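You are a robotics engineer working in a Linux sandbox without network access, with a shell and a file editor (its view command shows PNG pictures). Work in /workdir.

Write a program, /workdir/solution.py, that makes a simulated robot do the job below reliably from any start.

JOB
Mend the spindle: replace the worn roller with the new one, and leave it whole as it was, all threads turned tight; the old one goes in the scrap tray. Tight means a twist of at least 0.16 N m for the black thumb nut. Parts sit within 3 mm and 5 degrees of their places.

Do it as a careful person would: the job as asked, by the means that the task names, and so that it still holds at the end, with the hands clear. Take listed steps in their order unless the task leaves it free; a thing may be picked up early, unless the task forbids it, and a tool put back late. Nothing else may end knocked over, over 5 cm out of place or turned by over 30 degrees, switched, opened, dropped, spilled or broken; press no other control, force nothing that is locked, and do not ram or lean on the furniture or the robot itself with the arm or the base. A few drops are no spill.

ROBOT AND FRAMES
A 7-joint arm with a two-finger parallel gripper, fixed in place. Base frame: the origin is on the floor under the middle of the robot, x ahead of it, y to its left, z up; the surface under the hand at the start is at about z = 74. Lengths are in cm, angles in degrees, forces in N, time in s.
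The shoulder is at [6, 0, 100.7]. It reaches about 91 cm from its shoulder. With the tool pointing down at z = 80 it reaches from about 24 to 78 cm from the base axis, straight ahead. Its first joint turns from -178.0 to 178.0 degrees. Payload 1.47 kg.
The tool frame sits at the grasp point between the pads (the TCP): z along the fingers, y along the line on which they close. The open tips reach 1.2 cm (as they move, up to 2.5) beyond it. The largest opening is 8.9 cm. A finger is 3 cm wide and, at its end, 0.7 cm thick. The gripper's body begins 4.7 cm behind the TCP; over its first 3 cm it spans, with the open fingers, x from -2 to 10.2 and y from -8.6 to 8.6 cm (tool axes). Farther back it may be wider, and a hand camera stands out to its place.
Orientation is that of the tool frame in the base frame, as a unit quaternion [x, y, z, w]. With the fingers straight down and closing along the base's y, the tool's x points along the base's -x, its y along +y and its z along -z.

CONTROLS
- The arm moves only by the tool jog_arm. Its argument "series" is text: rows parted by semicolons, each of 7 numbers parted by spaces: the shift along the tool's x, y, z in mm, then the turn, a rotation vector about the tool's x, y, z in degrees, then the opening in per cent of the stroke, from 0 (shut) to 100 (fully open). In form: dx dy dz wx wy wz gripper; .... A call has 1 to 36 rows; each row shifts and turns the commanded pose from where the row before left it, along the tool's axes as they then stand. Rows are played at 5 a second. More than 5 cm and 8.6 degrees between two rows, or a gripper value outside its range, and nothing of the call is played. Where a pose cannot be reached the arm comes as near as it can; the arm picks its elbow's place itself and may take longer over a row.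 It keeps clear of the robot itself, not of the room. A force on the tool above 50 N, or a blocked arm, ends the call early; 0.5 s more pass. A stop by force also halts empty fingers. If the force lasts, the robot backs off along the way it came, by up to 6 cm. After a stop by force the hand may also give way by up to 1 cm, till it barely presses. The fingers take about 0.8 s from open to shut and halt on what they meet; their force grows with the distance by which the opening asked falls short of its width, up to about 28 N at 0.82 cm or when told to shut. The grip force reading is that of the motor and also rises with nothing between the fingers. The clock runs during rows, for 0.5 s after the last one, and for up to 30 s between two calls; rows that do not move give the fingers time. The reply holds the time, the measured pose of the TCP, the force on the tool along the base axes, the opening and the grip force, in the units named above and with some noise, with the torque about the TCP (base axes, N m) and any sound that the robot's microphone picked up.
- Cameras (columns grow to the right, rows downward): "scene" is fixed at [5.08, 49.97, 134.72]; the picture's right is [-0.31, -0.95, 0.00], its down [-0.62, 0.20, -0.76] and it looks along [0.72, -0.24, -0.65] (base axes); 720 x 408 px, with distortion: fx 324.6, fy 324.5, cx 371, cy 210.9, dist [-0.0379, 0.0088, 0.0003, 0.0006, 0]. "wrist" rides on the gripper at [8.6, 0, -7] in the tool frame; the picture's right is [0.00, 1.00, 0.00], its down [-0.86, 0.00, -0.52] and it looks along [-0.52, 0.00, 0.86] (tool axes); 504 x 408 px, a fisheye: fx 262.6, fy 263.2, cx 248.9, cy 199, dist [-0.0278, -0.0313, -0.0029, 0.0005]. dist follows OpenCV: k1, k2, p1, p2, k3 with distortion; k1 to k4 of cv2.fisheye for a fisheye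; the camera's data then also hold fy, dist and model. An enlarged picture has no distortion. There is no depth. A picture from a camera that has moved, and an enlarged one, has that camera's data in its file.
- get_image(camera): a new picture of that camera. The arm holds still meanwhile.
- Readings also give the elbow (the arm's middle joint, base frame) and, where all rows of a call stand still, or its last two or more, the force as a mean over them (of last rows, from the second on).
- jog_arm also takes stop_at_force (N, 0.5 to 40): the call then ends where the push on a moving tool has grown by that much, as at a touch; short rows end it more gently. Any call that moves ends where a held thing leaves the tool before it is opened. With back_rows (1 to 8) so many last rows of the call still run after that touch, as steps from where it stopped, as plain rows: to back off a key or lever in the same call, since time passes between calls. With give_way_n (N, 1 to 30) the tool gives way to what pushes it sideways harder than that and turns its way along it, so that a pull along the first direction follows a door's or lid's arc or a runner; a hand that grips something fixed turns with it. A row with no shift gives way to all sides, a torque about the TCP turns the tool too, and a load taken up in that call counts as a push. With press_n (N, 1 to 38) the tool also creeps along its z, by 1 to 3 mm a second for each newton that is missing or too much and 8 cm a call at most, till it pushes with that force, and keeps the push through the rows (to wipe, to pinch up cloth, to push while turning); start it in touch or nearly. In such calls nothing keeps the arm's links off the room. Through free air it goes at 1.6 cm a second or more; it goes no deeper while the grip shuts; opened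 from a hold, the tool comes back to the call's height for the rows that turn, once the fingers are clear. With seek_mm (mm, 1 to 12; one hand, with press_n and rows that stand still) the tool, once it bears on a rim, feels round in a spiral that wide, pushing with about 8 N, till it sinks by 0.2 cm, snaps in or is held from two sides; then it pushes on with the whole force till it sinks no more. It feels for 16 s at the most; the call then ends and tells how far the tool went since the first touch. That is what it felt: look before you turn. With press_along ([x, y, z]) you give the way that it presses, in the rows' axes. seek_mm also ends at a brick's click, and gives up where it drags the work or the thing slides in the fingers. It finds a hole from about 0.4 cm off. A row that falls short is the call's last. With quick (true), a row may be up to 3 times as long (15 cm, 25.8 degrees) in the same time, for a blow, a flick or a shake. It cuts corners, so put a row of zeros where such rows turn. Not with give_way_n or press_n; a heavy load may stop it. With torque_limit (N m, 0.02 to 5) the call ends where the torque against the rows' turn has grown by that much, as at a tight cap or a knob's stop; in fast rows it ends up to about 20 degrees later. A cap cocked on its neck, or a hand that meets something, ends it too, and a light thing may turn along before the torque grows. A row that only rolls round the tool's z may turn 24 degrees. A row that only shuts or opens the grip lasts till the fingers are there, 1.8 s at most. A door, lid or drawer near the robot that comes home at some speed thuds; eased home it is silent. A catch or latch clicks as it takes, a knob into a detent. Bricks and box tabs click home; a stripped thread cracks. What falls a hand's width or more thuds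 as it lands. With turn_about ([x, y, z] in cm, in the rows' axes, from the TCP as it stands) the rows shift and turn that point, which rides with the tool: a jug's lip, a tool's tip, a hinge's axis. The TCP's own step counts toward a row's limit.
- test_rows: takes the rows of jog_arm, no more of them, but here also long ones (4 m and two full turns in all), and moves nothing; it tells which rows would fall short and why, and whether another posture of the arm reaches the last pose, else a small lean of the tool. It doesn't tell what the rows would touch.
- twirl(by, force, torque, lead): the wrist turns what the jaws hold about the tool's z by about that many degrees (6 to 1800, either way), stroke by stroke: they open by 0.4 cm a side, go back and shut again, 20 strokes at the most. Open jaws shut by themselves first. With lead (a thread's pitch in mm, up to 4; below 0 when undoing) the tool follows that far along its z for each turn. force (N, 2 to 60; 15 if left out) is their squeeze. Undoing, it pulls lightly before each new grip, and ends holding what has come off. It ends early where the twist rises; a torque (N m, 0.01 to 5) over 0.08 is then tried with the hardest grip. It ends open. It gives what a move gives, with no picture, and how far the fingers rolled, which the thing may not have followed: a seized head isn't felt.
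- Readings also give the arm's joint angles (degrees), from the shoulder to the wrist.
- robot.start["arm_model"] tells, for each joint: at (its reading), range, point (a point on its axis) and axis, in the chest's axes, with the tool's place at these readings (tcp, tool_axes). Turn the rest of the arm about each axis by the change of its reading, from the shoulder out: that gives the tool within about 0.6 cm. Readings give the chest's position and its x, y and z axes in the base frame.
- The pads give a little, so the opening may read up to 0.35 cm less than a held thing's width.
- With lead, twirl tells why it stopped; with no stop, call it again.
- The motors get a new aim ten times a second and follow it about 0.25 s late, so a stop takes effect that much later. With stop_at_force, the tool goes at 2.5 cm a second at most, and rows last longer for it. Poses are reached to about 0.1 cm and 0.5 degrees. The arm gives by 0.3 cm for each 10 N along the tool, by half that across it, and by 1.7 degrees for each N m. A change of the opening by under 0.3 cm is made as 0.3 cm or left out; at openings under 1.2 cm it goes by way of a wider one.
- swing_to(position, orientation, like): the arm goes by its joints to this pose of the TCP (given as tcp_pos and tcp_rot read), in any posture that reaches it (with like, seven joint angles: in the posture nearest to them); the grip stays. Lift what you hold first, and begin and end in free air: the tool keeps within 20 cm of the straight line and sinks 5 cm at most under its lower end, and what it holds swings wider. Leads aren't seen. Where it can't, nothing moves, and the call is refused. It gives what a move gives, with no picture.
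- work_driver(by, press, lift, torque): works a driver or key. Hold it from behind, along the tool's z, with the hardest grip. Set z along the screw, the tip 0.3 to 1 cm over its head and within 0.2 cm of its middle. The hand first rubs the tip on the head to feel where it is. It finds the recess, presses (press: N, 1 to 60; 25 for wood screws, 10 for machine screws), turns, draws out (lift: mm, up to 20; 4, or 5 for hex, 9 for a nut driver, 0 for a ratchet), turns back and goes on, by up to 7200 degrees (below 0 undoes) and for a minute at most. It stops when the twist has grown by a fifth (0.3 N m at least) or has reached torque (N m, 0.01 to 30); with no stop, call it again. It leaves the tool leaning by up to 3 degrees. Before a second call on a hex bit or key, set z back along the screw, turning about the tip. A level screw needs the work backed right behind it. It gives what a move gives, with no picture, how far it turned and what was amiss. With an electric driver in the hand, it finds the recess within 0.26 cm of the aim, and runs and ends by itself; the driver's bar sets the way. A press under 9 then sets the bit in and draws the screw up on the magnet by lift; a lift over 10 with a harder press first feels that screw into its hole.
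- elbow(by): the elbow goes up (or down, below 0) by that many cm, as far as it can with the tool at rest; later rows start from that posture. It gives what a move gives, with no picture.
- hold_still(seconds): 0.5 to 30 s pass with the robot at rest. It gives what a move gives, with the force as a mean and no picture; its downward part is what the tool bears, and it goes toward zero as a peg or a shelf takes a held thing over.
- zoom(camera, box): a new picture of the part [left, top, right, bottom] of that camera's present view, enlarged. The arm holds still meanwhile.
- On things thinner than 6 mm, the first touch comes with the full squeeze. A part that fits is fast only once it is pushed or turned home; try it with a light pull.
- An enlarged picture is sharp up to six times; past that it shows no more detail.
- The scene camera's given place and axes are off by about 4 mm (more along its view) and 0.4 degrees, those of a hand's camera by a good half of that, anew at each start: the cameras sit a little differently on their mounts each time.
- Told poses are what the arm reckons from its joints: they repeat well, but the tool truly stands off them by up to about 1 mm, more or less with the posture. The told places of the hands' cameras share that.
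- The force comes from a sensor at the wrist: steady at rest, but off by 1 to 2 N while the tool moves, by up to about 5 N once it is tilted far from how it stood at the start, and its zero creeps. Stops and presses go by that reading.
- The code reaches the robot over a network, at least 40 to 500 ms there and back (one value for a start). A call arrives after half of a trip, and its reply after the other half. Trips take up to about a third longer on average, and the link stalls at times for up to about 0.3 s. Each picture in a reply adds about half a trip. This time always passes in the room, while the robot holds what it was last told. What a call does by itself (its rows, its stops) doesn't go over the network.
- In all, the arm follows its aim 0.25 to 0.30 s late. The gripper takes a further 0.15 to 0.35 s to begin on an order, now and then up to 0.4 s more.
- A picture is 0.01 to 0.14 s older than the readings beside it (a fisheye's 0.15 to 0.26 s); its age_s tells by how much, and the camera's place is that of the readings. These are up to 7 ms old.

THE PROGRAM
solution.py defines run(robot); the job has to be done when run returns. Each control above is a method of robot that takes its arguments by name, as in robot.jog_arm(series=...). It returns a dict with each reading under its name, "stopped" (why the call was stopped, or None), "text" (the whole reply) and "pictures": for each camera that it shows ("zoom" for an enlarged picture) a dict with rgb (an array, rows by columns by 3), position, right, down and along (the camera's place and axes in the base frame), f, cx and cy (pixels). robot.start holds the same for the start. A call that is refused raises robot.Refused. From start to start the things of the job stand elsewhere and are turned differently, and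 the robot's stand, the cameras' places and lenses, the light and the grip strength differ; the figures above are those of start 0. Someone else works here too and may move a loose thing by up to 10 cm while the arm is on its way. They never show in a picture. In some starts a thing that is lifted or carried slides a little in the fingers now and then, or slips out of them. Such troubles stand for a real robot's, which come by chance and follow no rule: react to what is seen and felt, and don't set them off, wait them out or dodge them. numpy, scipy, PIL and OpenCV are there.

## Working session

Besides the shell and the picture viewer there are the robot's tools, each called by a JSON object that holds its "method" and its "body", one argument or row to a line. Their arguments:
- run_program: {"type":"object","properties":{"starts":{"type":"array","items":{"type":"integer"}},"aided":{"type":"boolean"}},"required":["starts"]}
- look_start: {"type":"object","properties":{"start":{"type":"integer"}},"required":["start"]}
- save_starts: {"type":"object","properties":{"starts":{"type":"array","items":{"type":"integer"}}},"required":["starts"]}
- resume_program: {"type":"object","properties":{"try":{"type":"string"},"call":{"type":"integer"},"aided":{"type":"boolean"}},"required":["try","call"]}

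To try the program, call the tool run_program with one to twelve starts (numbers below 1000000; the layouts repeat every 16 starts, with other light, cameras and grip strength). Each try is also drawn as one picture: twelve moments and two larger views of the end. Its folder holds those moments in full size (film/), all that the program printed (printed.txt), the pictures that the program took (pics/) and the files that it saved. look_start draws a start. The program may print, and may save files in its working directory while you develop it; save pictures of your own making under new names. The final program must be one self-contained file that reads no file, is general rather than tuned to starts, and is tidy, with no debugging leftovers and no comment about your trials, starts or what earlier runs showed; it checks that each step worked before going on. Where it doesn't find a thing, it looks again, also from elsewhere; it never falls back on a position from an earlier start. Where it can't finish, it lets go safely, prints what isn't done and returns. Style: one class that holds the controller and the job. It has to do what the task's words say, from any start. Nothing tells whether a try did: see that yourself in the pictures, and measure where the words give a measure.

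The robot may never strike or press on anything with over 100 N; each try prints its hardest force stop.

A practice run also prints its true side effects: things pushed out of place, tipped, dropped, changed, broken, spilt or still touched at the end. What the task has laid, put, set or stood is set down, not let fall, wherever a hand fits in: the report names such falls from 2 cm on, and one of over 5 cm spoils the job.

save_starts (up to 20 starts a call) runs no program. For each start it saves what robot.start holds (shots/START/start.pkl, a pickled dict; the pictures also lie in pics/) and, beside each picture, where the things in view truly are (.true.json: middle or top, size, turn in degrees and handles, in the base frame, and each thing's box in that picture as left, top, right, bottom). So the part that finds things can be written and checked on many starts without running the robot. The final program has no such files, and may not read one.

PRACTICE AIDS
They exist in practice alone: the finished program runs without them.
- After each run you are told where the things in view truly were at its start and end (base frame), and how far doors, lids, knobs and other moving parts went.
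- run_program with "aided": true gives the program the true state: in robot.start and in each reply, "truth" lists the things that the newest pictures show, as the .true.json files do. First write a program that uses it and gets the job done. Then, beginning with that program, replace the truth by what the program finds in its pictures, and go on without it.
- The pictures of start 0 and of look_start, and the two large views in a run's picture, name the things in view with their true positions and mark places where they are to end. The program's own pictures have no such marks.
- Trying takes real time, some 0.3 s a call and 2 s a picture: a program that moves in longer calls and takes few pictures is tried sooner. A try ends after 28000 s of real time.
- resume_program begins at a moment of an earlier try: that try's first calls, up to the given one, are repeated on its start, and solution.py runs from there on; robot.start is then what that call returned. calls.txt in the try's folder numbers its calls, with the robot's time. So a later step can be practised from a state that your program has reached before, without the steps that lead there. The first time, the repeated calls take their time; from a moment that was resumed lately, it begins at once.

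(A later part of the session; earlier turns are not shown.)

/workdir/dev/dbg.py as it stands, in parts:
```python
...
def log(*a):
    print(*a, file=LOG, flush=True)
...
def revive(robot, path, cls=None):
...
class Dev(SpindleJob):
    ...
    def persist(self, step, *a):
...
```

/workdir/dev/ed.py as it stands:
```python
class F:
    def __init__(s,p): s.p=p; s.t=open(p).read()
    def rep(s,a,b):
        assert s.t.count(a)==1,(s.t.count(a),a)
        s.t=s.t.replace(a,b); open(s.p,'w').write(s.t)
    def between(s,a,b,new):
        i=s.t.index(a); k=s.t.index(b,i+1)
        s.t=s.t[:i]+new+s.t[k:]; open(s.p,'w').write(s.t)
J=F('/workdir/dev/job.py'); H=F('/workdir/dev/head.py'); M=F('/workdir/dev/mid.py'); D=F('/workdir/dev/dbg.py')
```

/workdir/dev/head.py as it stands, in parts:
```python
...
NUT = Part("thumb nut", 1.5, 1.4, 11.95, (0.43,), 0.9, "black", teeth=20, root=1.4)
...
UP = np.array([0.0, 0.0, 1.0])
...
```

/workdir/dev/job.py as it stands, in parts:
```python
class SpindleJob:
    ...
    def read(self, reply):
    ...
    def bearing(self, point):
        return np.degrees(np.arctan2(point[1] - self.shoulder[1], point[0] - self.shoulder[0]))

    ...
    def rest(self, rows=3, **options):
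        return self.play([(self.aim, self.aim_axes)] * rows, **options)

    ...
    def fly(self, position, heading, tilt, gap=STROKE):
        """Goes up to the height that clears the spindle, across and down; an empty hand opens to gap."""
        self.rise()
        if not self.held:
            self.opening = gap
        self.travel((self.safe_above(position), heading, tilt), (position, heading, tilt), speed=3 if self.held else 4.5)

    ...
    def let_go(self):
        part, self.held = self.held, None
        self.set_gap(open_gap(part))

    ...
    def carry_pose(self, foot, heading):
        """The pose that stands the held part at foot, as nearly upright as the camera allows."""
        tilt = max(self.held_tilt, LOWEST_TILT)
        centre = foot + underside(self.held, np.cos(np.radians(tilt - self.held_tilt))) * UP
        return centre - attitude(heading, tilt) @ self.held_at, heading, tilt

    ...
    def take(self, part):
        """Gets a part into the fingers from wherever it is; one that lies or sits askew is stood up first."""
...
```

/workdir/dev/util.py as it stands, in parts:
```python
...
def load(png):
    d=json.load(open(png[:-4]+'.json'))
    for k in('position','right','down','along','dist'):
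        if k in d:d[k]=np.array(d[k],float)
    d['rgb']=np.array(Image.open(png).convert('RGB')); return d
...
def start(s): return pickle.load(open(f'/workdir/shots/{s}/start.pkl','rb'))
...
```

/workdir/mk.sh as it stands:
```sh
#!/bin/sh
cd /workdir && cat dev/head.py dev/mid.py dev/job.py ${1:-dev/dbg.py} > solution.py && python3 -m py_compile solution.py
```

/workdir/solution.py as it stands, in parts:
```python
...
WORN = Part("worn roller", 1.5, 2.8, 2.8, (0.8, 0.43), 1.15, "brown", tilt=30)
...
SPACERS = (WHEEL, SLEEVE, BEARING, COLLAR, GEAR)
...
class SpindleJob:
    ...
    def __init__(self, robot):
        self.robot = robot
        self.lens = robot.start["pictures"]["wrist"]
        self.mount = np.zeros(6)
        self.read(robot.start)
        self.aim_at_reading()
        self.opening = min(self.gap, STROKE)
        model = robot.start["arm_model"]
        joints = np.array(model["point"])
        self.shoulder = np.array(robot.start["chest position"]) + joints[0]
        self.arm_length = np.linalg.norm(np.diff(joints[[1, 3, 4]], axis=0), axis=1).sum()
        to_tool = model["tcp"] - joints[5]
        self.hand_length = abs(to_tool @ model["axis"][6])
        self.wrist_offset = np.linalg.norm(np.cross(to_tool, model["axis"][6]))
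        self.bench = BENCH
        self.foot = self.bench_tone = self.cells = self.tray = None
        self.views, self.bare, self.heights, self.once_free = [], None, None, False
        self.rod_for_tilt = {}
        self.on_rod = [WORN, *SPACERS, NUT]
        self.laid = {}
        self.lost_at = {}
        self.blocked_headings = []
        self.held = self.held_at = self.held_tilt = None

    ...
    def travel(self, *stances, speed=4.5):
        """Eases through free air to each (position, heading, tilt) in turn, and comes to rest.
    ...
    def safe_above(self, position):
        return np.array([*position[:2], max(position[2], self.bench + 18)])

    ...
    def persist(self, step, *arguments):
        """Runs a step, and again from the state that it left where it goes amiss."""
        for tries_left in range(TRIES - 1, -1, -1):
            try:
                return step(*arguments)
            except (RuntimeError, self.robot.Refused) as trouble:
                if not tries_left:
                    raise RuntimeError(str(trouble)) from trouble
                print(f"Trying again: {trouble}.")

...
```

```bash
cd /workdir && cat runs/028_start28/log.txt | grep -v "e0\.[0-4]" | cut -c1-200; ls runs/028_start28/pics | grep zoom.png
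```

```text
[3] t687 STEP put_on brass sleeve
  [12] t701 sight brass sleeve c[51.42  8.22 75.23] d[-0.22  0.15  0.27] ax[0. 0. 1.] e0.94 col0.53
  room 0.1 at [51.42  8.22 77.08] roll 0 tilt 0
  room 0.0 at [50.76  8.1  77.49] roll 0 tilt 30
  room 0.2 at [51.43  8.22 77.39] roll -15 tilt 15
  room 0.1 at [51.4   8.22 77.39] roll 0 tilt -15
  [14] t705 sight brass sleeve c[51.36  8.23 75.26] d[-0.06  0.01 -0.08] ax[0. 0. 1.] e0.90 col1.00
[16] t709 TROUBLE the fingers met something at the brass sleeve [51.57  8.26 79.12]
[16] t709 STEP put_on brass sleeve
  [25] t723 sight brass sleeve c[51.42  8.23 75.16] d[0.28 0.16 0.2 ] ax[0. 0. 1.] e0.93 col0.46
  room 0.0 at [51.42  8.23 77.01] roll 15 tilt 0
  room 0.1 at [50.82  7.94 77.42] roll 15 tilt 30
  room 0.1 at [51.44  8.24 77.31] roll 15 tilt 15
  room 0.1 at [51.41  8.22 77.31] roll 15 tilt -15
  [27] t728 sight brass sleeve c[51.31  8.24 75.26] d[-0.11  0.01  0.  ] ax[0. 0. 1.] e0.90 col1.00
[29] t732 TROUBLE the fingers met something at the brass sleeve [51.32  8.24 79.81]
[29] t732 STEP put_on brass sleeve
  [38] t746 sight brass sleeve c[51.41  8.23 75.2 ] d[0.27 0.16 0.24] ax[0. 0. 1.] e0.93 col0.54
  room 0.1 at [51.41  8.23 77.05] roll -45 tilt 0
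  room 0.1 at [50.86  8.61 77.46] roll -46 tilt 30
  room 0.1 at [51.42  8.24 77.35] roll 45 tilt 15
  room 0.1 at [51.4   8.22 77.35] roll 45 tilt -15
  [40] t752 sight brass sleeve c[51.33  8.25 75.29] d[-0.08  0.02 -0.01] ax[0. 0. 1.] e0.92 col1.00
[42] t755 TROUBLE the fingers met something at the brass sleeve [51.28  8.26 79.98]
[42] t755 STEP put_on brass sleeve
  [51] t771 sight brass sleeve c[51.37  8.22 75.19] d[0.24 0.15 0.23] ax[0. 0. 1.] e0.93 col0.53
  room 0.1 at [51.37  8.22 77.04] roll -45 tilt 0
  room 0.1 at [50.82  8.6  77.45] roll -46 tilt 30
  room 0.1 at [51.39  8.21 77.34] roll -45 tilt 15
  room 0.1 at [51.36  8.23 77.34] roll -45 tilt -15
  [53] t776 sight brass sleeve c[51.32  8.22 75.24] d[-0.05  0.   -0.05] ax[0. 0. 1.] e0.92 col1.00
[55] t780 TROUBLE the fingers met something at the brass sleeve [50.84  8.55 78.48]
[55] t780 STEP withdraw
315_zoom.png
317_zoom.png
329_zoom.png
331_zoom.png
342_zoom.png
344_zoom.png
356_zoom.png
358_zoom.png
```

```bash
cd /workdir && grep STEP runs/017_start28/log.txt | tail -4; cat > dev/x9.py <<'EOF'
def lose(j):
    j.lost_at[j.held] = j.tcp; log('LOSE', j.held.name, j.tcp); j.let_go(); j.rest(5)
def run(robot):
    j = revive(robot, '/workdir/runs/017_start28/state_%d.gz' % N)
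    try:
        j.take(NUT)
        j.fly(*j.carry_pose(j.foot + 13.3 * UP, j.bearing(j.foot))); lose(j)
        j.persist(j.screw_on)
        j.persist(j.scrap)
    except RuntimeError as e:
        print('FAILED', e)
    j.persist(j.withdraw)
EOF
N=$(grep "STEP screw_on" runs/017_start28/log.txt | head -1 | sed 's/\[\([0-9]*\)\].*/\1/'); echo $N; (cat dev/dbg.py dev/x9.py; echo TRIES=4; echo N=$N) > /tmp/tail.py; ./mk.sh /tmp/tail.py
```

```text
[247] t655 STEP put_on drive gear
[265] t697 STEP screw_on
[306] t871 STEP scrap
[311] t878 STEP withdraw
265
```

{"method": "resume_program", "body": {
  "try": "017_start28",
  "call": 264
}}

```text
start 28: the program ran to its end; ended at 935 s after 113 calls; force stops 0; side effects: none; picture: runs/029_start28/film.png
truly, at the start (base frame, cm): new roller middle [71.0, 1.8, 75.4], turned -33.0 degrees; green guide wheel middle [67.2, 10.6, 80.1], turned -45.0 degrees; brass sleeve middle [67.2, 10.6, 81.5], turned -45.0 degrees; ball bearing middle [67.2, 10.6, 82.9], turned -45.0 degrees; orange collar middle [67.2, 10.6, 84.1], turned -45.0 degrees; white drive gear middle [67.2, 10.6, 85.3], turned -45.0 degrees; black thumb nut middle [67.2, 10.6, 86.7], turned -45.0 degrees; worn roller middle [67.2, 10.6, 78.2], turned -45.0 degrees; scrap tray top [49.1, 10.3, 74.4], turned -45.0 degrees
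truly, at the end (base frame, cm): new roller middle [67.1, 10.6, 78.2], turned -85.0 degrees; green guide wheel middle [67.2, 10.6, 80.1], turned -45.0 degrees; brass sleeve middle [67.2, 10.6, 81.5], turned -45.0 degrees; ball bearing middle [67.2, 10.6, 82.9], turned -46.0 degrees; orange collar middle [67.2, 10.6, 84.1], turned -45.0 degrees; white drive gear middle [67.2, 10.6, 85.3], turned -46.0 degrees; black thumb nut middle [67.2, 10.6, 86.7], turned -47.0 degrees; worn roller middle [49.2, 10.4, 75.8], turned -87.0 degrees; scrap tray top [49.2, 10.3, 74.4], turned -45.0 degrees; scrap tray middle [49.2, 10.3, 75.2], turned -45.0 degrees; feed spindle leaflet middle [84.8, 22.9, 87.3], turned -49.0 degrees
```

```bash
cd /workdir && printf '\n\ndef run(robot):\n    SpindleJob(robot).run()\n' > dev/end.py && ./mk.sh dev/end.py && awk 'length>120{print FILENAME":"FNR": "length": "$0}' dev/head.py dev/mid.py dev/job.py; python3 -m pyflakes solution.py 2>&1 | head; python3 -m pycodestyle --max-line-length=120 solution.py 2>&1 | head; python3 - <<'EOF'
import ast,re
s=open('/workdir/solution.py').read(); t=ast.parse(s)
names=[n.name for n in ast.walk(t) if isinstance(n,ast.FunctionDef)]+[x.id for n in t.body if isinstance(n,ast.Assign) for x in n.targets]
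for n in names:
    if len(re.findall(r'\b'+n+r'\b',s))<2: print('unused',n)
for a in set(re.findall(r'self\.(\w+)',s)):
    if len(re.findall(r'\b'+a+r'\b',s))<2: print('attr',a)
EOF
grep -n "#" solution.py; wc solution.py
```

```text
dev/job.py:125: 121:         self.travel((self.safe_above(position), heading, tilt), (position, heading, tilt), speed=3 if self.held else 4.5)
dev/job.py:140: 124:         self.read(self.robot.swing_to(position=position.tolist(), orientation=Rotation.from_matrix(axes).as_quat().tolist(),
dev/job.py:215: 123:         return {**view, "position": view["position"] + axes @ self.mount[:3], "right": right, "down": down, "along": along}
python3.13: No module named pyflakes
python3.13: No module named pycodestyle
unused __init__
15:# seat: height of the underside over the bench when assembled; rings: radii of the round edges on
16:# a face; band: radius at which a face shows its colour; tilt: how the hand holds it on the rod;
17:# teeth, root: how many teeth the rim has, and the radius between them.
30:# floor: the middle of the tray's floor; inside: for each map cell, how far it lies within the rim.
50:# Where the bench is surveyed from: back from the spindle, sideways, tilt.
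354:    # ------------------------------------------------------------------ moving
478:    # ------------------------------------------------------------------ holding
529:            moved -= ray * (moved @ ray)  # unmoved in the picture: the depth known so far is the better one
535:    # ------------------------------------------------------------------ seeing
616:    # ------------------------------------------------------------------ the spindle's place
707:    # ------------------------------------------------------------------ the bench
870:    # ------------------------------------------------------------------ taking and setting down
977:    # ------------------------------------------------------------------ work on the rod
1143:    # ------------------------------------------------------------------ the job
 1227  6894 59415 solution.py
```

```bash
cd /workdir && cat > /tmp/e.py <<'EOF'
import sys; sys.path.insert(0,'/workdir/dev')
from ed import *
J.rep('''        self.travel((self.safe_above(position), heading, tilt), (position, heading, tilt), speed=3 if self.held else 4.5)
''','''        speed = 3 if self.held else 4.5
        self.travel((self.safe_above(position), heading, tilt), (position, heading, tilt), speed=speed)
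''')
J.rep('''        self.read(self.robot.swing_to(position=position.tolist(), orientation=Rotation.from_matrix(axes).as_quat().tolist(),
                                      like=[float(self.bearing(position)), 10, 0, 90, 0, 60, 0]))
''','''        quaternion = Rotation.from_matrix(axes).as_quat().tolist()
        elbow_up = [float(self.bearing(position)), 10, 0, 90, 0, 60, 0]
        self.read(self.robot.swing_to(position=position.tolist(), orientation=quaternion, like=elbow_up))
''')
J.rep('''        return {**view, "position": view["position"] + axes @ self.mount[:3], "right": right, "down": down, "along": along}
''','''        position = view["position"] + axes @ self.mount[:3]
        return {**view, "position": position, "right": right, "down": down, "along": along}
''')
J.rep('''            except (RuntimeError, self.robot.Refused) as trouble:
''','''            except (RuntimeError, ValueError, LookupError, self.robot.Refused) as trouble:
''')
J.rep('''        self.views, self.bare, self.heights, self.once_free = [], None, None, False
        self.rod_for_tilt = {}
        self.on_rod = [WORN, *SPACERS, NUT]
        self.laid = {}
        self.lost_at = {}
''','''        self.views, self.bare, self.heights, self.once_free = [], None, None, False
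        self.rod_for_tilt = {}
        self.on_rod = [WORN, *SPACERS, NUT]
        self.laid = {}  # the last sighting of each part that is neither on the rod nor held
        self.lost_at = {}  # where a missing part was last known to be
''')
EOF
python3 /tmp/e.py; ./mk.sh dev/end.py; awk 'length>120' solution.py; tail -40 solution.py; md5sum solution.py; cp solution.py dev/final_a.py
```

```text
    def withdraw(self):
        """Sets down what is still held and takes the hand away from the work."""
        if self.held:
            self.park()
        if self.foot is not None:
            self.fly(self.lookout(18, 0), self.bearing(self.foot), 15)

    def persist(self, step, *arguments):
        """Runs a step, and again from the state that it left where it goes amiss."""
        for tries_left in range(TRIES - 1, -1, -1):
            try:
                return step(*arguments)
            except (RuntimeError, ValueError, LookupError, self.robot.Refused) as trouble:
                if not tries_left:
                    raise RuntimeError(str(trouble)) from trouble
                print(f"Trying again: {trouble}.")

    def run(self):
        steps = [("find the spindle", self.find_spindle), ("measure the spindle", self.measure_spindle),
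                 ("find the new roller", self.look_over_bench),
                 *[(f"take off the {p.name}", self.strip, p) for p in (NUT, *SPACERS[::-1])],
                 ("scrap the worn roller", self.scrap),
                 *[(f"put on the {p.name}", self.put_on, p) for p in (NEW, *SPACERS)],
                 ("tighten the thumb nut", self.screw_on), ("check the scrap tray", self.scrap)]
        try:
            while steps:
                self.persist(*steps[0][1:])
                steps.pop(0)
            print("The spindle is mended.")
        except RuntimeError as trouble:
            print(f"Stopped: {trouble}. Not done: {', '.join(step[0] for step in steps)}.")
        try:
            self.persist(self.withdraw)
        except RuntimeError as trouble:
            print(f"The hand could not be withdrawn: {trouble}.")


def run(robot):
    SpindleJob(robot).run()
39a25e54f220dc772b285b8683e6c407  solution.py
```

{"method": "run_program", "body": {
  "starts": [100,101,102,103,104,105,106,107,108,109,110,111]
}}

```text
start 100: the program ran to its end; ended at 960 s after 384 calls; force stops 0; side effects: none; picture: runs/030_start100/film.png
truly, at the start (base frame, cm): new roller middle [74.2, 12.6, 75.4], turned -22.0 degrees; green guide wheel middle [74.2, 3.5, 80.1], turned -45.0 degrees; brass sleeve middle [74.2, 3.5, 81.5], turned -45.0 degrees; ball bearing middle [74.2, 3.5, 82.9], turned -45.0 degrees; orange collar middle [74.2, 3.5, 84.1], turned -45.0 degrees; white drive gear middle [74.2, 3.5, 85.3], turned -45.0 degrees; black thumb nut middle [74.2, 3.5, 86.7], turned -45.0 degrees; worn roller middle [74.2, 3.5, 78.2], turned -45.0 degrees; scrap tray top [76.4, -14.1, 74.4], turned -106.0 degrees
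truly, at the end (base frame, cm): new roller middle [74.2, 3.6, 78.2], turned 1.0 degrees; green guide wheel middle [74.2, 3.6, 80.1], turned -44.0 degrees; white drive gear middle [74.3, 3.5, 85.3], turned -45.0 degrees; black thumb nut middle [74.2, 3.5, 86.7], turned -56.0 degrees; worn roller middle [76.7, -14.1, 75.8], turned 16.0 degrees; scrap tray top [76.5, -14.1, 74.4], turned -106.0 degrees; scrap tray middle [76.5, -14.1, 75.2], turned -106.0 degrees; feed spindle leaflet middle [93.3, 15.3, 87.3], turned -43.0 degrees
truly, parts that move: teal box inner wall turns from 90 (shut) to 0 (open) degrees: 0 at the start, 0 to 0 on the way, 0 at the end; door lever turns from 0 (shut) to 40 (open) degrees: -0 at the start, -0 to -0 on the way, -0 at the end
The spindle is mended.

start 101: the program ran to its end; ended at 981 s after 310 calls; force stops 0; side effects: none; picture: runs/030_start101/film.png
truly, at the start (base frame, cm): new roller middle [62.8, 10.7, 75.4], turned -118.0 degrees; green guide wheel middle [67.2, 17.7, 80.1], turned -45.0 degrees; brass sleeve middle [67.2, 17.7, 81.5], turned -45.0 degrees; ball bearing middle [67.2, 17.7, 82.9], turned -45.0 degrees; orange collar middle [67.2, 17.7, 84.1], turned -45.0 degrees; white drive gear middle [67.2, 17.7, 85.3], turned -45.0 degrees; black thumb nut middle [67.2, 17.7, 86.7], turned -45.0 degrees; worn roller middle [67.2, 17.7, 78.2], turned -45.0 degrees; scrap tray top [49.1, 17.3, 74.4], turned -45.0 degrees
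truly, at the end (base frame, cm): new roller middle [67.2, 17.6, 78.2], turned -97.0 degrees; green guide wheel middle [67.2, 17.7, 80.1], turned -47.0 degrees; white drive gear middle [67.2, 17.7, 85.3], turned -46.0 degrees; black thumb nut middle [67.2, 17.7, 86.7], turned -53.0 degrees; worn roller middle [49.2, 17.4, 75.8], turned -99.0 degrees; scrap tray top [49.2, 17.3, 74.4], turned -45.0 degrees; scrap tray middle [49.2, 17.3, 75.2], turned -45.0 degrees; feed spindle leaflet middle [80.3, 30.0, 87.3], turned -46.0 degrees; ink cube middle [74.6, -9.5, 74.9], turned -45.0 degrees
truly, parts that move: teal box inner wall turns from 90 (shut) to 0 (open) degrees: 0 at the start, 0 to 0 on the way, 0 at the end; teal box wall top turns from 90 (shut) to 0 (open) degrees: -0 at the start, -0 to -0 on the way, -0 at the end
The spindle is mended.

start 102: the program ran to its end; ended at 986 s after 329 calls; force stops 0; side effects: none; picture: runs/030_start102/film.png
truly, at the start (base frame, cm): new roller middle [75.7, 5.9, 75.4], turned 165.0 degrees; green guide wheel middle [70.7, 14.1, 80.1], turned -45.0 degrees; white drive gear middle [70.7, 14.1, 85.3], turned -45.0 degrees; black thumb nut middle [70.7, 14.1, 86.7], turned -45.0 degrees; worn roller middle [70.7, 14.1, 78.2], turned -45.0 degrees; scrap tray top [52.7, 13.8, 74.4], turned -45.0 degrees; scrap tray middle [52.7, 13.8, 75.2], turned -45.0 degrees
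truly, at the end (base frame, cm): new roller middle [70.7, 14.1, 78.2], turned 113.0 degrees; green guide wheel middle [70.8, 14.1, 80.1], turned -30.0 degrees; white drive gear middle [70.8, 14.1, 85.3], turned 114.0 degrees; black thumb nut middle [70.7, 14.1, 86.7], turned -60.0 degrees; worn roller middle [52.9, 14.0, 75.8], turned -101.0 degrees; scrap tray top [52.7, 13.8, 74.4], turned -45.0 degrees; scrap tray middle [52.7, 13.8, 75.2], turned -45.0 degrees
truly, parts that move: teal box inner wall turns from 90 (shut) to 0 (open) degrees: 0 at the start, 0 to 0 on the way, 0 at the end; door lever turns from 0 (shut) to 40 (open) degrees: -0 at the start, -0 to -0 on the way, -0 at the end
Trying again: the drive gear is no longer where it was.
The spindle is mended.

start 103: the program ran to its end; ended at 878 s after 341 calls; force stops 0; side effects: none; picture: runs/030_start103/film.png
truly, at the start (base frame, cm): new roller middle [59.5, 23.2, 75.4], turned -30.0 degrees; green guide wheel middle [55.0, 40.0, 80.1], turned -90.0 degrees; brass sleeve middle [55.0, 40.0, 81.5], turned -90.0 degrees; ball bearing middle [55.0, 40.0, 82.9], turned -90.0 degrees; white drive gear middle [55.0, 40.0, 85.3], turned -90.0 degrees; black thumb nut middle [55.0, 40.0, 86.7], turned -90.0 degrees; worn roller middle [55.0, 40.0, 78.2], turned -90.0 degrees; scrap tray top [42.0, 52.5, 74.4], turned -90.0 degrees; ink cube middle [41.0, 15.5, 74.9], turned -90.0 degrees; scrap tray middle [42.0, 52.5, 75.2], turned -90.0 degrees; ribbon middle [50.0, 15.5, 74.9], turned -90.0 degrees; hello stamp middle [41.0, 7.5, 75.0], turned -90.0 degrees; feed spindle leaflet middle [76.2, 40.0, 87.3], turned -92.0 degrees; yellow roll middle [50.0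, 7.0, 75.1], turned -90.0 degrees; sticker pack middle [60.0, 11.0, 74.8], turned -90.0 degrees
truly, at the end (base frame, cm): new roller middle [55.1, 40.0, 78.2], turned -15.0 degrees; green guide wheel middle [55.1, 40.0, 80.1], turned -90.0 degrees; brass sleeve middle [55.0, 40.1, 81.5], turned -90.0 degrees; ball bearing middle [55.0, 40.0, 82.9], turned 30.0 degrees; white drive gear middle [55.0, 40.0, 85.3], turned -91.0 degrees; black thumb nut middle [55.0, 40.0, 86.7], turned -115.0 degrees; worn roller middle [42.3, 52.5, 75.8], turned -44.0 degrees; scrap tray top [42.0, 52.5, 74.4], turned -90.0 degrees; ink cube middle [41.0, 15.5, 74.9], turned -90.0 degrees; ribbon middle [50.0, 15.5, 74.9], turned -90.0 degrees; hello stamp middle [41.0, 7.5, 75.0], turned -90.0 degrees; yellow roll middle [50.0, 7.0, 75.1], turned -90.0 degrees; scrap tray middle [42.0, 52.5, 75.2], turned -90.0 degrees; sticker pack middle [60.0, 11.0, 74.8], turned -90.0 degrees; feed spindle leaflet middle [76.2, 40.0, 87.3], turned -92.0 degrees
truly, parts that move: teal box inner wall turns from 90 (shut) to 0 (open) degrees: 0 at the start, 0 to 0 on the way, 0 at the end; teal box wall top turns from 90 (shut) to 0 (open) degrees: -0 at the start, -0 to -0 on the way, -0 at the end; teal box front wall turns from 90 (shut) to 0 (open) degrees: -0 at the start, -0 to -0 on the way, -0 at the end
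The spindle is mended.

start 104: the program ran to its end; ended at 862 s after 330 calls; force stops 0; side effects: none; picture: runs/030_start104/film.png
truly, at the start (base frame, cm): new roller middle [60.7, -11.8, 75.4], turned -10.0 degrees; green guide wheel middle [67.2, -3.5, 80.1], turned -45.0 degrees; white drive gear middle [67.2, -3.5, 85.3], turned -45.0 degrees; black thumb nut middle [67.2, -3.5, 86.7], turned -45.0 degrees; worn roller middle [67.2, -3.5, 78.2], turned -45.0 degrees; scrap tray top [49.1, -3.9, 74.4], turned -45.0 degrees; scrap tray middle [49.1, -3.9, 75.2], turned -45.0 degrees
truly, at the end (base frame, cm): new roller middle [67.1, -3.5, 78.2], turned 29.0 degrees; green guide wheel middle [67.2, -3.5, 80.1], turned -44.0 degrees; white drive gear middle [67.2, -3.6, 85.3], turned -46.0 degrees; black thumb nut middle [67.2, -3.5, 86.7], turned 100.0 degrees; worn roller middle [49.2, -3.9, 75.8], turned -91.0 degrees; scrap tray top [49.2, -3.9, 74.4], turned -45.0 degrees; scrap tray middle [49.2, -3.9, 75.2], turned -45.0 degrees; feed spindle leaflet middle [80.9, 9.9, 87.3], turned -42.0 degrees
truly, parts that move: teal box inner wall turns from 90 (shut) to 0 (open) degrees: 0 at the start, 0 to 0 on the way, 0 at the end; teal box wall top turns from 90 (shut) to 0 (open) degrees: -0 at the start, -0 to -0 on the way, -0 at the end
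Trying again: the drive gear is no longer where it was.
The spindle is mended.

start 105: the program ran to its end; ended at 938 s after 315 calls; force stops 0; side effects: none; picture: runs/030_start105/film.png
truly, at the start (base frame, cm): new roller middle [46.2, 5.2, 75.4], turned 93.0 degrees; green guide wheel middle [56.6, 14.1, 80.1], turned -45.0 degrees; white drive gear middle [56.6, 14.1, 85.3], turned -45.0 degrees; black thumb nut middle [56.6, 14.1, 86.7], turned -45.0 degrees; worn roller middle [56.6, 14.1, 78.2], turned -45.0 degrees; scrap tray top [38.5, 13.8, 74.4], turned -45.0 degrees; scrap tray middle [38.5, 13.8, 75.2], turned -45.0 degrees; feed spindle leaflet middle [70.1, 25.1, 87.3], turned -44.0 degrees
truly, at the end (base frame, cm): new roller middle [56.5, 14.2, 78.2], turned 131.0 degrees; green guide wheel middle [56.6, 14.1, 80.1], turned -53.0 degrees; white drive gear middle [56.6, 14.1, 85.3], turned -46.0 degrees; black thumb nut middle [56.6, 14.1, 86.7], turned -56.0 degrees; worn roller middle [38.8, 14.1, 75.8], turned -98.0 degrees; scrap tray top [38.5, 13.8, 74.4], turned -45.0 degrees; scrap tray middle [38.5, 13.8, 75.2], turned -45.0 degrees; feed spindle leaflet middle [70.1, 25.1, 87.3], turned -44.0 degrees; ink cube middle [64.0, -13.1, 74.9], turned -45.0 degrees
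truly, parts that move: teal box inner wall turns from 90 (shut) to 0 (open) degrees: 0 at the start, 0 to 0 on the way, 0 at the end
The spindle is mended.

start 106: the program ran to its end; ended at 928 s after 350 calls; force stops 0; side effects: none; picture: runs/030_start106/film.png
truly, at the start (base frame, cm): new roller middle [53.4, 20.9, 75.4], turned 41.0 degrees; green guide wheel middle [60.1, 10.6, 80.1], turned -45.0 degrees; white drive gear middle [60.1, 10.6, 85.3], turned -45.0 degrees; black thumb nut middle [60.1, 10.6, 86.7], turned -45.0 degrees; worn roller middle [60.1, 10.6, 78.2], turned -45.0 degrees; scrap tray top [59.1, 0.4, 74.4], turned -107.0 degrees; scrap tray middle [59.1, 0.4, 75.2], turned -107.0 degrees
truly, at the end (base frame, cm): new roller middle [60.1, 10.6, 78.2], turned 84.0 degrees; green guide wheel middle [60.1, 10.6, 80.1], turned -46.0 degrees; white drive gear middle [60.1, 10.6, 85.3], turned 0.0 degrees; black thumb nut middle [60.1, 10.6, 86.7], turned 43.0 degrees; worn roller middle [59.1, 0.3, 75.8], turned 18.0 degrees; scrap tray top [59.1, 0.4, 74.4], turned -107.0 degrees; scrap tray middle [59.1, 0.4, 75.2], turned -107.0 degrees; feed spindle leaflet middle [76.3, 23.4, 87.3], turned -44.0 degrees
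Trying again: the new roller is no longer where it was.
The spindle is mended.

start 107: the program ran to its end; ended at 992 s after 326 calls; force stops 0; side effects: none; picture: runs/030_start107/film.png
truly, at the start (base frame, cm): new roller middle [59.5, 21.3, 75.4], turned 11.0 degrees; green guide wheel middle [74.2, 10.6, 80.1], turned -45.0 degrees; white drive gear middle [74.2, 10.6, 85.3], turned -45.0 degrees; black thumb nut middle [74.2, 10.6, 86.7], turned -45.0 degrees; worn roller middle [74.2, 10.6, 78.2], turned -45.0 degrees; scrap tray top [56.2, 10.3, 74.4], turned -45.0 degrees; door lever middle [71.5, 66.0, 102.1], turned to -0.0 degrees (shut 0.0, open 40.0); scrap tray middle [56.2, 10.3, 75.2], turned -45.0 degrees
truly, at the end (base frame, cm): new roller middle [74.2, 10.6, 78.2], turned -31.0 degrees; green guide wheel middle [74.3, 10.7, 80.1], turned -45.0 degrees; white drive gear middle [74.3, 10.6, 85.3], turned -45.0 degrees; black thumb nut middle [74.2, 10.6, 86.7], turned -59.0 degrees; worn roller middle [56.3, 10.3, 75.8], turned -87.0 degrees; scrap tray top [56.3, 10.3, 74.4], turned -45.0 degrees; scrap tray middle [56.3, 10.3, 75.2], turned -45.0 degrees; feed spindle leaflet middle [86.9, 21.9, 87.3], turned -50.0 degrees
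truly, parts that move: door lever turns from 0 (shut) to 40 (open) degrees: -0 at the start, -0 to -0 on the way, -0 at the end; teal box inner wall turns from 90 (shut) to 0 (open) degrees: 0 at the start, 0 to 0 on the way, 0 at the end
Trying again: the fingers met something at the worn roller.
The spindle is mended.

start 108: the program ran to its end; ended at 863 s after 333 calls; force stops 0; side effects: none; picture: runs/030_start108/film.png
truly, at the start (base frame, cm): new roller middle [71.0, 1.8, 75.4], turned -33.0 degrees; green guide wheel middle [67.2, 10.6, 80.1], turned -45.0 degrees; brass sleeve middle [67.2, 10.6, 81.5], turned -45.0 degrees; ball bearing middle [67.2, 10.6, 82.9], turned -45.0 degrees; orange collar middle [67.2, 10.6, 84.1], turned -45.0 degrees; white drive gear middle [67.2, 10.6, 85.3], turned -45.0 degrees; black thumb nut middle [67.2, 10.6, 86.7], turned -45.0 degrees; worn roller middle [67.2, 10.6, 78.2], turned -45.0 degrees; scrap tray top [49.1, 10.3, 74.4], turned -45.0 degrees
truly, at the end (base frame, cm): new roller middle [67.2, 10.6, 78.2], turned -85.0 degrees; green guide wheel middle [67.2, 10.6, 80.1], turned -45.0 degrees; brass sleeve middle [67.2, 10.6, 81.5], turned -45.0 degrees; ball bearing middle [67.2, 10.6, 82.9], turned -45.0 degrees; orange collar middle [67.2, 10.6, 84.1], turned -46.0 degrees; white drive gear middle [67.1, 10.6, 85.3], turned -45.0 degrees; black thumb nut middle [67.2, 10.6, 86.7], turned -67.0 degrees; worn roller middle [49.1, 10.2, 75.8], turned -117.0 degrees; scrap tray top [49.2, 10.3, 74.4], turned -45.0 degrees; scrap tray middle [49.2, 10.3, 75.2], turned -45.0 degrees; feed spindle leaflet middle [84.8, 22.9, 87.3], turned -49.0 degrees
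The spindle is mended.

start 109: the program ran to its end; ended at 868 s after 336 calls; force stops 0; side effects: none; picture: runs/030_start109/film.png
truly, at the start (base frame, cm): new roller middle [68.1, -2.6, 75.4], turned -134.0 degrees; green guide wheel middle [60.1, 10.6, 80.1], turned -45.0 degrees; white drive gear middle [60.1, 10.6, 85.3], turned -45.0 degrees; black thumb nut middle [60.1, 10.6, 86.7], turned -45.0 degrees; worn roller middle [60.1, 10.6, 78.2], turned -45.0 degrees; scrap tray top [42.1, 10.3, 74.4], turned -45.0 degrees; scrap tray middle [42.1, 10.3, 75.2], turned -45.0 degrees
truly, at the end (base frame, cm): new roller middle [60.1, 10.6, 78.2], turned -120.0 degrees; green guide wheel middle [60.1, 10.6, 80.1], turned -45.0 degrees; white drive gear middle [60.1, 10.7, 85.3], turned -45.0 degrees; black thumb nut middle [60.1, 10.6, 86.7], turned -69.0 degrees; worn roller middle [42.0, 10.3, 75.8], turned -86.0 degrees; scrap tray top [42.1, 10.3, 74.4], turned -45.0 degrees; scrap tray middle [42.1, 10.3, 75.2], turned -45.0 degrees; feed spindle leaflet middle [76.6, 25.0, 87.3], turned -41.0 degrees
truly, parts that move: teal box inner wall turns from 90 (shut) to 0 (open) degrees: 0 at the start, 0 to 0 on the way, 0 at the end; teal box wall top turns from 90 (shut) to 0 (open) degrees: -0 at the start, -0 to -0 on the way, -0 at the end
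The spindle is mended.

start 110: the program ran to its end; ended at 921 s after 365 calls; force stops 0; side effects: none; picture: runs/030_start110/film.png
truly, at the start (base frame, cm): new roller middle [60.2, 14.1, 75.4], turned -152.0 degrees; green guide wheel middle [74.2, 10.6, 80.1], turned -45.0 degrees; brass sleeve middle [74.2, 10.6, 81.5], turned -45.0 degrees; white drive gear middle [74.2, 10.6, 85.3], turned -45.0 degrees; black thumb nut middle [74.2, 10.6, 86.7], turned -45.0 degrees; worn roller middle [74.2, 10.6, 78.2], turned -45.0 degrees; scrap tray top [72.1, -2.6, 74.4], turned 165.0 degrees
truly, at the end (base frame, cm): new roller middle [74.2, 10.6, 78.2], turned -173.0 degrees; green guide wheel middle [74.2, 10.6, 80.1], turned -75.0 degrees; white drive gear middle [74.2, 10.6, 85.3], turned -45.0 degrees; black thumb nut middle [74.2, 10.6, 86.7], turned -44.0 degrees; worn roller middle [72.0, -2.6, 75.8], turned -71.0 degrees; scrap tray top [72.1, -2.6, 74.4], turned 165.0 degrees; scrap tray middle [72.1, -2.6, 75.2], turned 165.0 degrees; feed spindle leaflet middle [91.3, 23.9, 87.3], turned -48.0 degrees
The spindle is mended.

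start 111: the program ran to its end; ended at 923 s after 336 calls; force stops 0; side effects: none; picture: runs/030_start111/film.png
truly, at the start (base frame, cm): new roller middle [58.0, -9.7, 75.4], turned -70.0 degrees; green guide wheel middle [70.7, 7.1, 80.1], turned -45.0 degrees; white drive gear middle [70.7, 7.1, 85.3], turned -45.0 degrees; black thumb nut middle [70.7, 7.1, 86.7], turned -45.0 degrees; worn roller middle [70.7, 7.1, 78.2], turned -45.0 degrees; scrap tray top [60.5, 5.4, 74.4], turned -168.0 degrees; scrap tray middle [60.5, 5.4, 75.2], turned -168.0 degrees
truly, at the end (base frame, cm): new roller middle [70.7, 7.1, 78.2], turned 37.0 degrees; green guide wheel middle [70.7, 7.1, 80.1], turned -45.0 degrees; white drive gear middle [70.7, 7.0, 85.3], turned -45.0 degrees; black thumb nut middle [70.7, 7.1, 86.7], turned -74.0 degrees; worn roller middle [60.5, 5.3, 75.8], turned -45.0 degrees; scrap tray top [60.5, 5.4, 74.4], turned -168.0 degrees; scrap tray middle [60.5, 5.4, 75.2], turned -168.0 degrees
truly, parts that move: teal box inner wall turns from 90 (shut) to 0 (open) degrees: 0 at the start, 0 to 0 on the way, 0 at the end; door lever turns from 0 (shut) to 40 (open) degrees: -0 at the start, -0 to -0 on the way, -0 at the end
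The spindle is mended.
```

```bash
cd /workdir && ls runs/030_start100 runs/030_start100/film; python3 -c "
from PIL import Image
import glob
for f in sorted(glob.glob('runs/030_start100/film/*.png'))[-4:]: print(f, Image.open(f).size)
print(Image.open('runs/030_start100/film.png').size)"; for s in 107; do cat runs/030_start$s/printed.txt; awk 'NR>=128 && NR<=165' runs/030_start$s/calls.txt | cut -c1-160 | tr '\n' '|'; done
```

```text
runs/030_start100:
calls.txt
film
film.png
pics
printed.txt
solution.py

runs/030_start100/film:
00_0s.png
01_22s.png
02_49s.png
03_140s.png
04_244s.png
05_292s.png
06_369s.png
07_433s.png
08_535s.png
09_628s.png
10_836s.png
11_960s.png
runs/030_start100/film/08_535s.png (640, 400)
runs/030_start100/film/09_628s.png (640, 400)
runs/030_start100/film/10_836s.png (640, 400)
runs/030_start100/film/11_960s.png (640, 400)
(1280, 1000)
Trying again: the fingers met something at the worn roller.
The spindle is mended.
128 438.2 s get_image|129 443.8 s jog_arm|130 448.2 s jog_arm|131 449.7 s jog_arm|132 451.0 s jog_arm|133 453.6 s jog_arm|134 454.1 s zoom|135 457.2 s jog_arm|136 462.2 s jog_arm|137 468.1 s jog_arm|138 470.8 s jog_arm|139 472.8 s jog_arm|140 478.9 s jog_arm|141 479.3 s zoom|142 481.4 s jog_arm|143 483.1 s jog_arm|144 484.3 s jog_arm|145 491.3 s jog_arm|146 493.0 s jog_arm|147 497.8 s jog_arm|148 498.1 s get_image|149 503.3 s jog_arm|150 507.5 s jog_arm|151 509.1 s jog_arm|152 510.4 s jog_arm|153 512.9 s jog_arm|154 513.2 s zoom|155 516.3 s jog_arm|156 520.0 s jog_arm|157 520.4 s get_image|158 522.5 s jog_arm|159 522.9 s zoom|160 527.9 s jog_arm|161 528.2 s zoom|162 530.4 s jog_arm|163 533.5 s jog_arm|164 533.9 s zoom|165 536.1 s jog_arm|
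```

View /workdir/runs/030_start107/film.png

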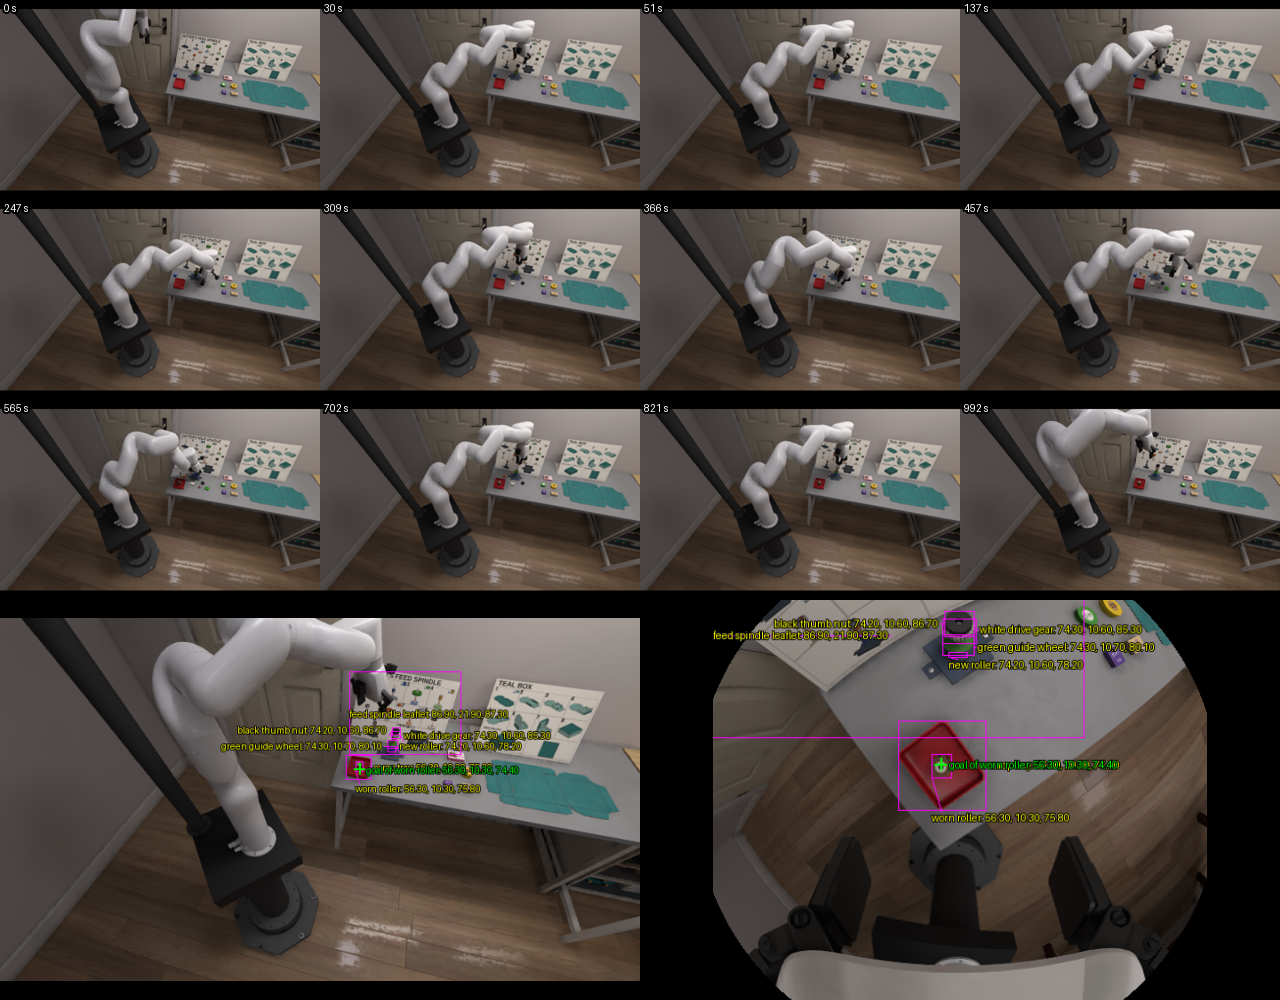

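```bash
cd /workdir && cat > dev/stack.py <<'EOF'
import sys,json,glob,numpy as np
from PIL import Image, ImageDraw
run=sys.argv[1]; dirs=sorted(glob.glob(f'runs/{run}_start*'))
S=125; out=Image.new('RGB',(S*len(dirs),S*8))
for i,d in enumerate(dirs):
    z=[(f,json.load(open(f))) for f in sorted(glob.glob(d+'/pics/*_zoom.json'))]
    def aim(j,h):
        p,a=np.array(j['position']),np.array(j['along']); return p+a*(h-p[2])/a[2]
    rod=aim(z[4][1],86.7)[:2]
    for k,h in enumerate((78.2,80.1,81.5,82.9,84.1,85.3,86.7)):
        c=[f for f,j in z if np.linalg.norm(aim(j,h)[:2]-rod)<(0.45 if k else 0.9)]
        if c: out.paste(Image.open(c[-1][:-4]+'png').convert('RGB').resize((S,S)),(S*i,S*k))
    out.paste(Image.open(z[-1][0][:-4]+'png').convert('RGB').resize((S,S)),(S*i,S*7))
    ImageDraw.Draw(out).text((S*i+2,2),d.split('start')[1],fill='yellow')
out.save('/tmp/stack.png')
EOF
python3 dev/stack.py 030; cp solution.py /tmp/keep.py; cat > solution.py <<'EOF'
def run(robot):
    print(robot.start['text'])
EOF
```

```text
(no output)
```

{"method": "resume_program", "body": {
  "try": "030_start107",
  "call": 137
}}

```text
start 107: the program ran to its end; ended at 468 s after 0 calls; force stops 0; side effects: none; picture: runs/031_start107/film.png
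truly, at the start (base frame, cm): new roller middle [59.5, 21.3, 75.4], turned 11.0 degrees; green guide wheel middle [74.2, 10.6, 80.1], turned -45.0 degrees; white drive gear middle [74.2, 10.6, 85.3], turned -45.0 degrees; black thumb nut middle [74.2, 10.6, 86.7], turned -45.0 degrees; worn roller middle [74.2, 10.6, 78.2], turned -45.0 degrees; scrap tray top [56.2, 10.3, 74.4], turned -45.0 degrees; door lever middle [71.5, 66.0, 102.1], turned to -0.0 degrees (shut 0.0, open 40.0); scrap tray middle [56.2, 10.3, 75.2], turned -45.0 degrees
truly, at the end (base frame, cm): new roller middle [59.5, 21.3, 75.4], turned 11.0 degrees; green guide wheel middle [73.3, -5.9, 74.5], turned -119.0 degrees; brass sleeve middle [65.3, 21.2, 74.9], turned -94.0 degrees; ball bearing middle [68.8, -1.4, 74.5], turned -40.0 degrees; orange collar middle [65.8, 16.1, 74.6], turned -38.0 degrees; white drive gear middle [66.2, 4.7, 74.6], turned -64.0 degrees; black thumb nut middle [74.3, 0.7, 74.7], turned -113.0 degrees; worn roller middle [74.2, 10.6, 78.2], turned -45.0 degrees; scrap tray top [56.2, 10.3, 74.4], turned -45.0 degrees; feed spindle leaflet middle [86.9, 21.9, 87.3], turned -50.0 degrees; scrap tray middle [56.2, 10.3, 75.2], turned -45.0 degrees; ribbon middle [88.0, -10.3, 74.9], turned -45.0 degrees; ink cube middle [81.7, -16.6, 74.9], turned -45.0 degrees; sticker pack middle [98.3, -6.4, 74.8], turned -45.0 degrees; yellow roll middle [94.0, -16.3, 75.1], turned -45.0 degrees; hello stamp middle [87.3, -22.3, 75.0], turned -45.0 degrees
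truly, parts that move: door lever turns from 0 (shut) to 40 (open) degrees: -0 at the start, -0 to -0 on the way, -0 at the end; teal box inner wall turns from 90 (shut) to 0 (open) degrees: 0 at the start, 0 to 0 on the way, 0 at the end; teal box wall top turns from 90 (shut) to 0 (open) degrees: -0 at the start, -0 to -0 on the way, -0 at the end; teal box front wall turns from 90 (shut) to 0 (open) degrees: -0 at the start, -0 to -0 on the way, -0 at the end; teal box right front ear turns from 90 (shut) to 0 (open) degrees: -0 at the start, -0 to -0 on the way, -0 at the end
time_s: 468.1
tcp_pos: [73.76, 10.64, 80.83]
tcp_rot: [0.963, 0.074, 0.259, -0.017]
force: [-1.6, 0.4, -0.7]
torque: [-0.02, -0.1, -0.05]
finger_gap: 4.4
grasp_force: 0.0
joint angles: [7.1, 38.4, 1.6, 103.2, -6.4, 8.3, 5.3]
elbow: [28.13, 2.91, 120.4]
joints allow a turn about the tool's z of: [220.0, -220.0]
chest position: [-0.0, 0.0, 100.71]
chest axes: [[1.0, 0.0, 0.0], [0.0, 1.0, 0.0], [0.0, 0.0, 1.0]]
stopped in row 25: the force on the tool changed by as much as was asked; the commanded pose now lies on the row's line, as far along as the tool got
```

```bash
cd /workdir && cp dev/final_a.py solution.py && md5sum solution.py
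```

```text
39a25e54f220dc772b285b8683e6c407  solution.py
```

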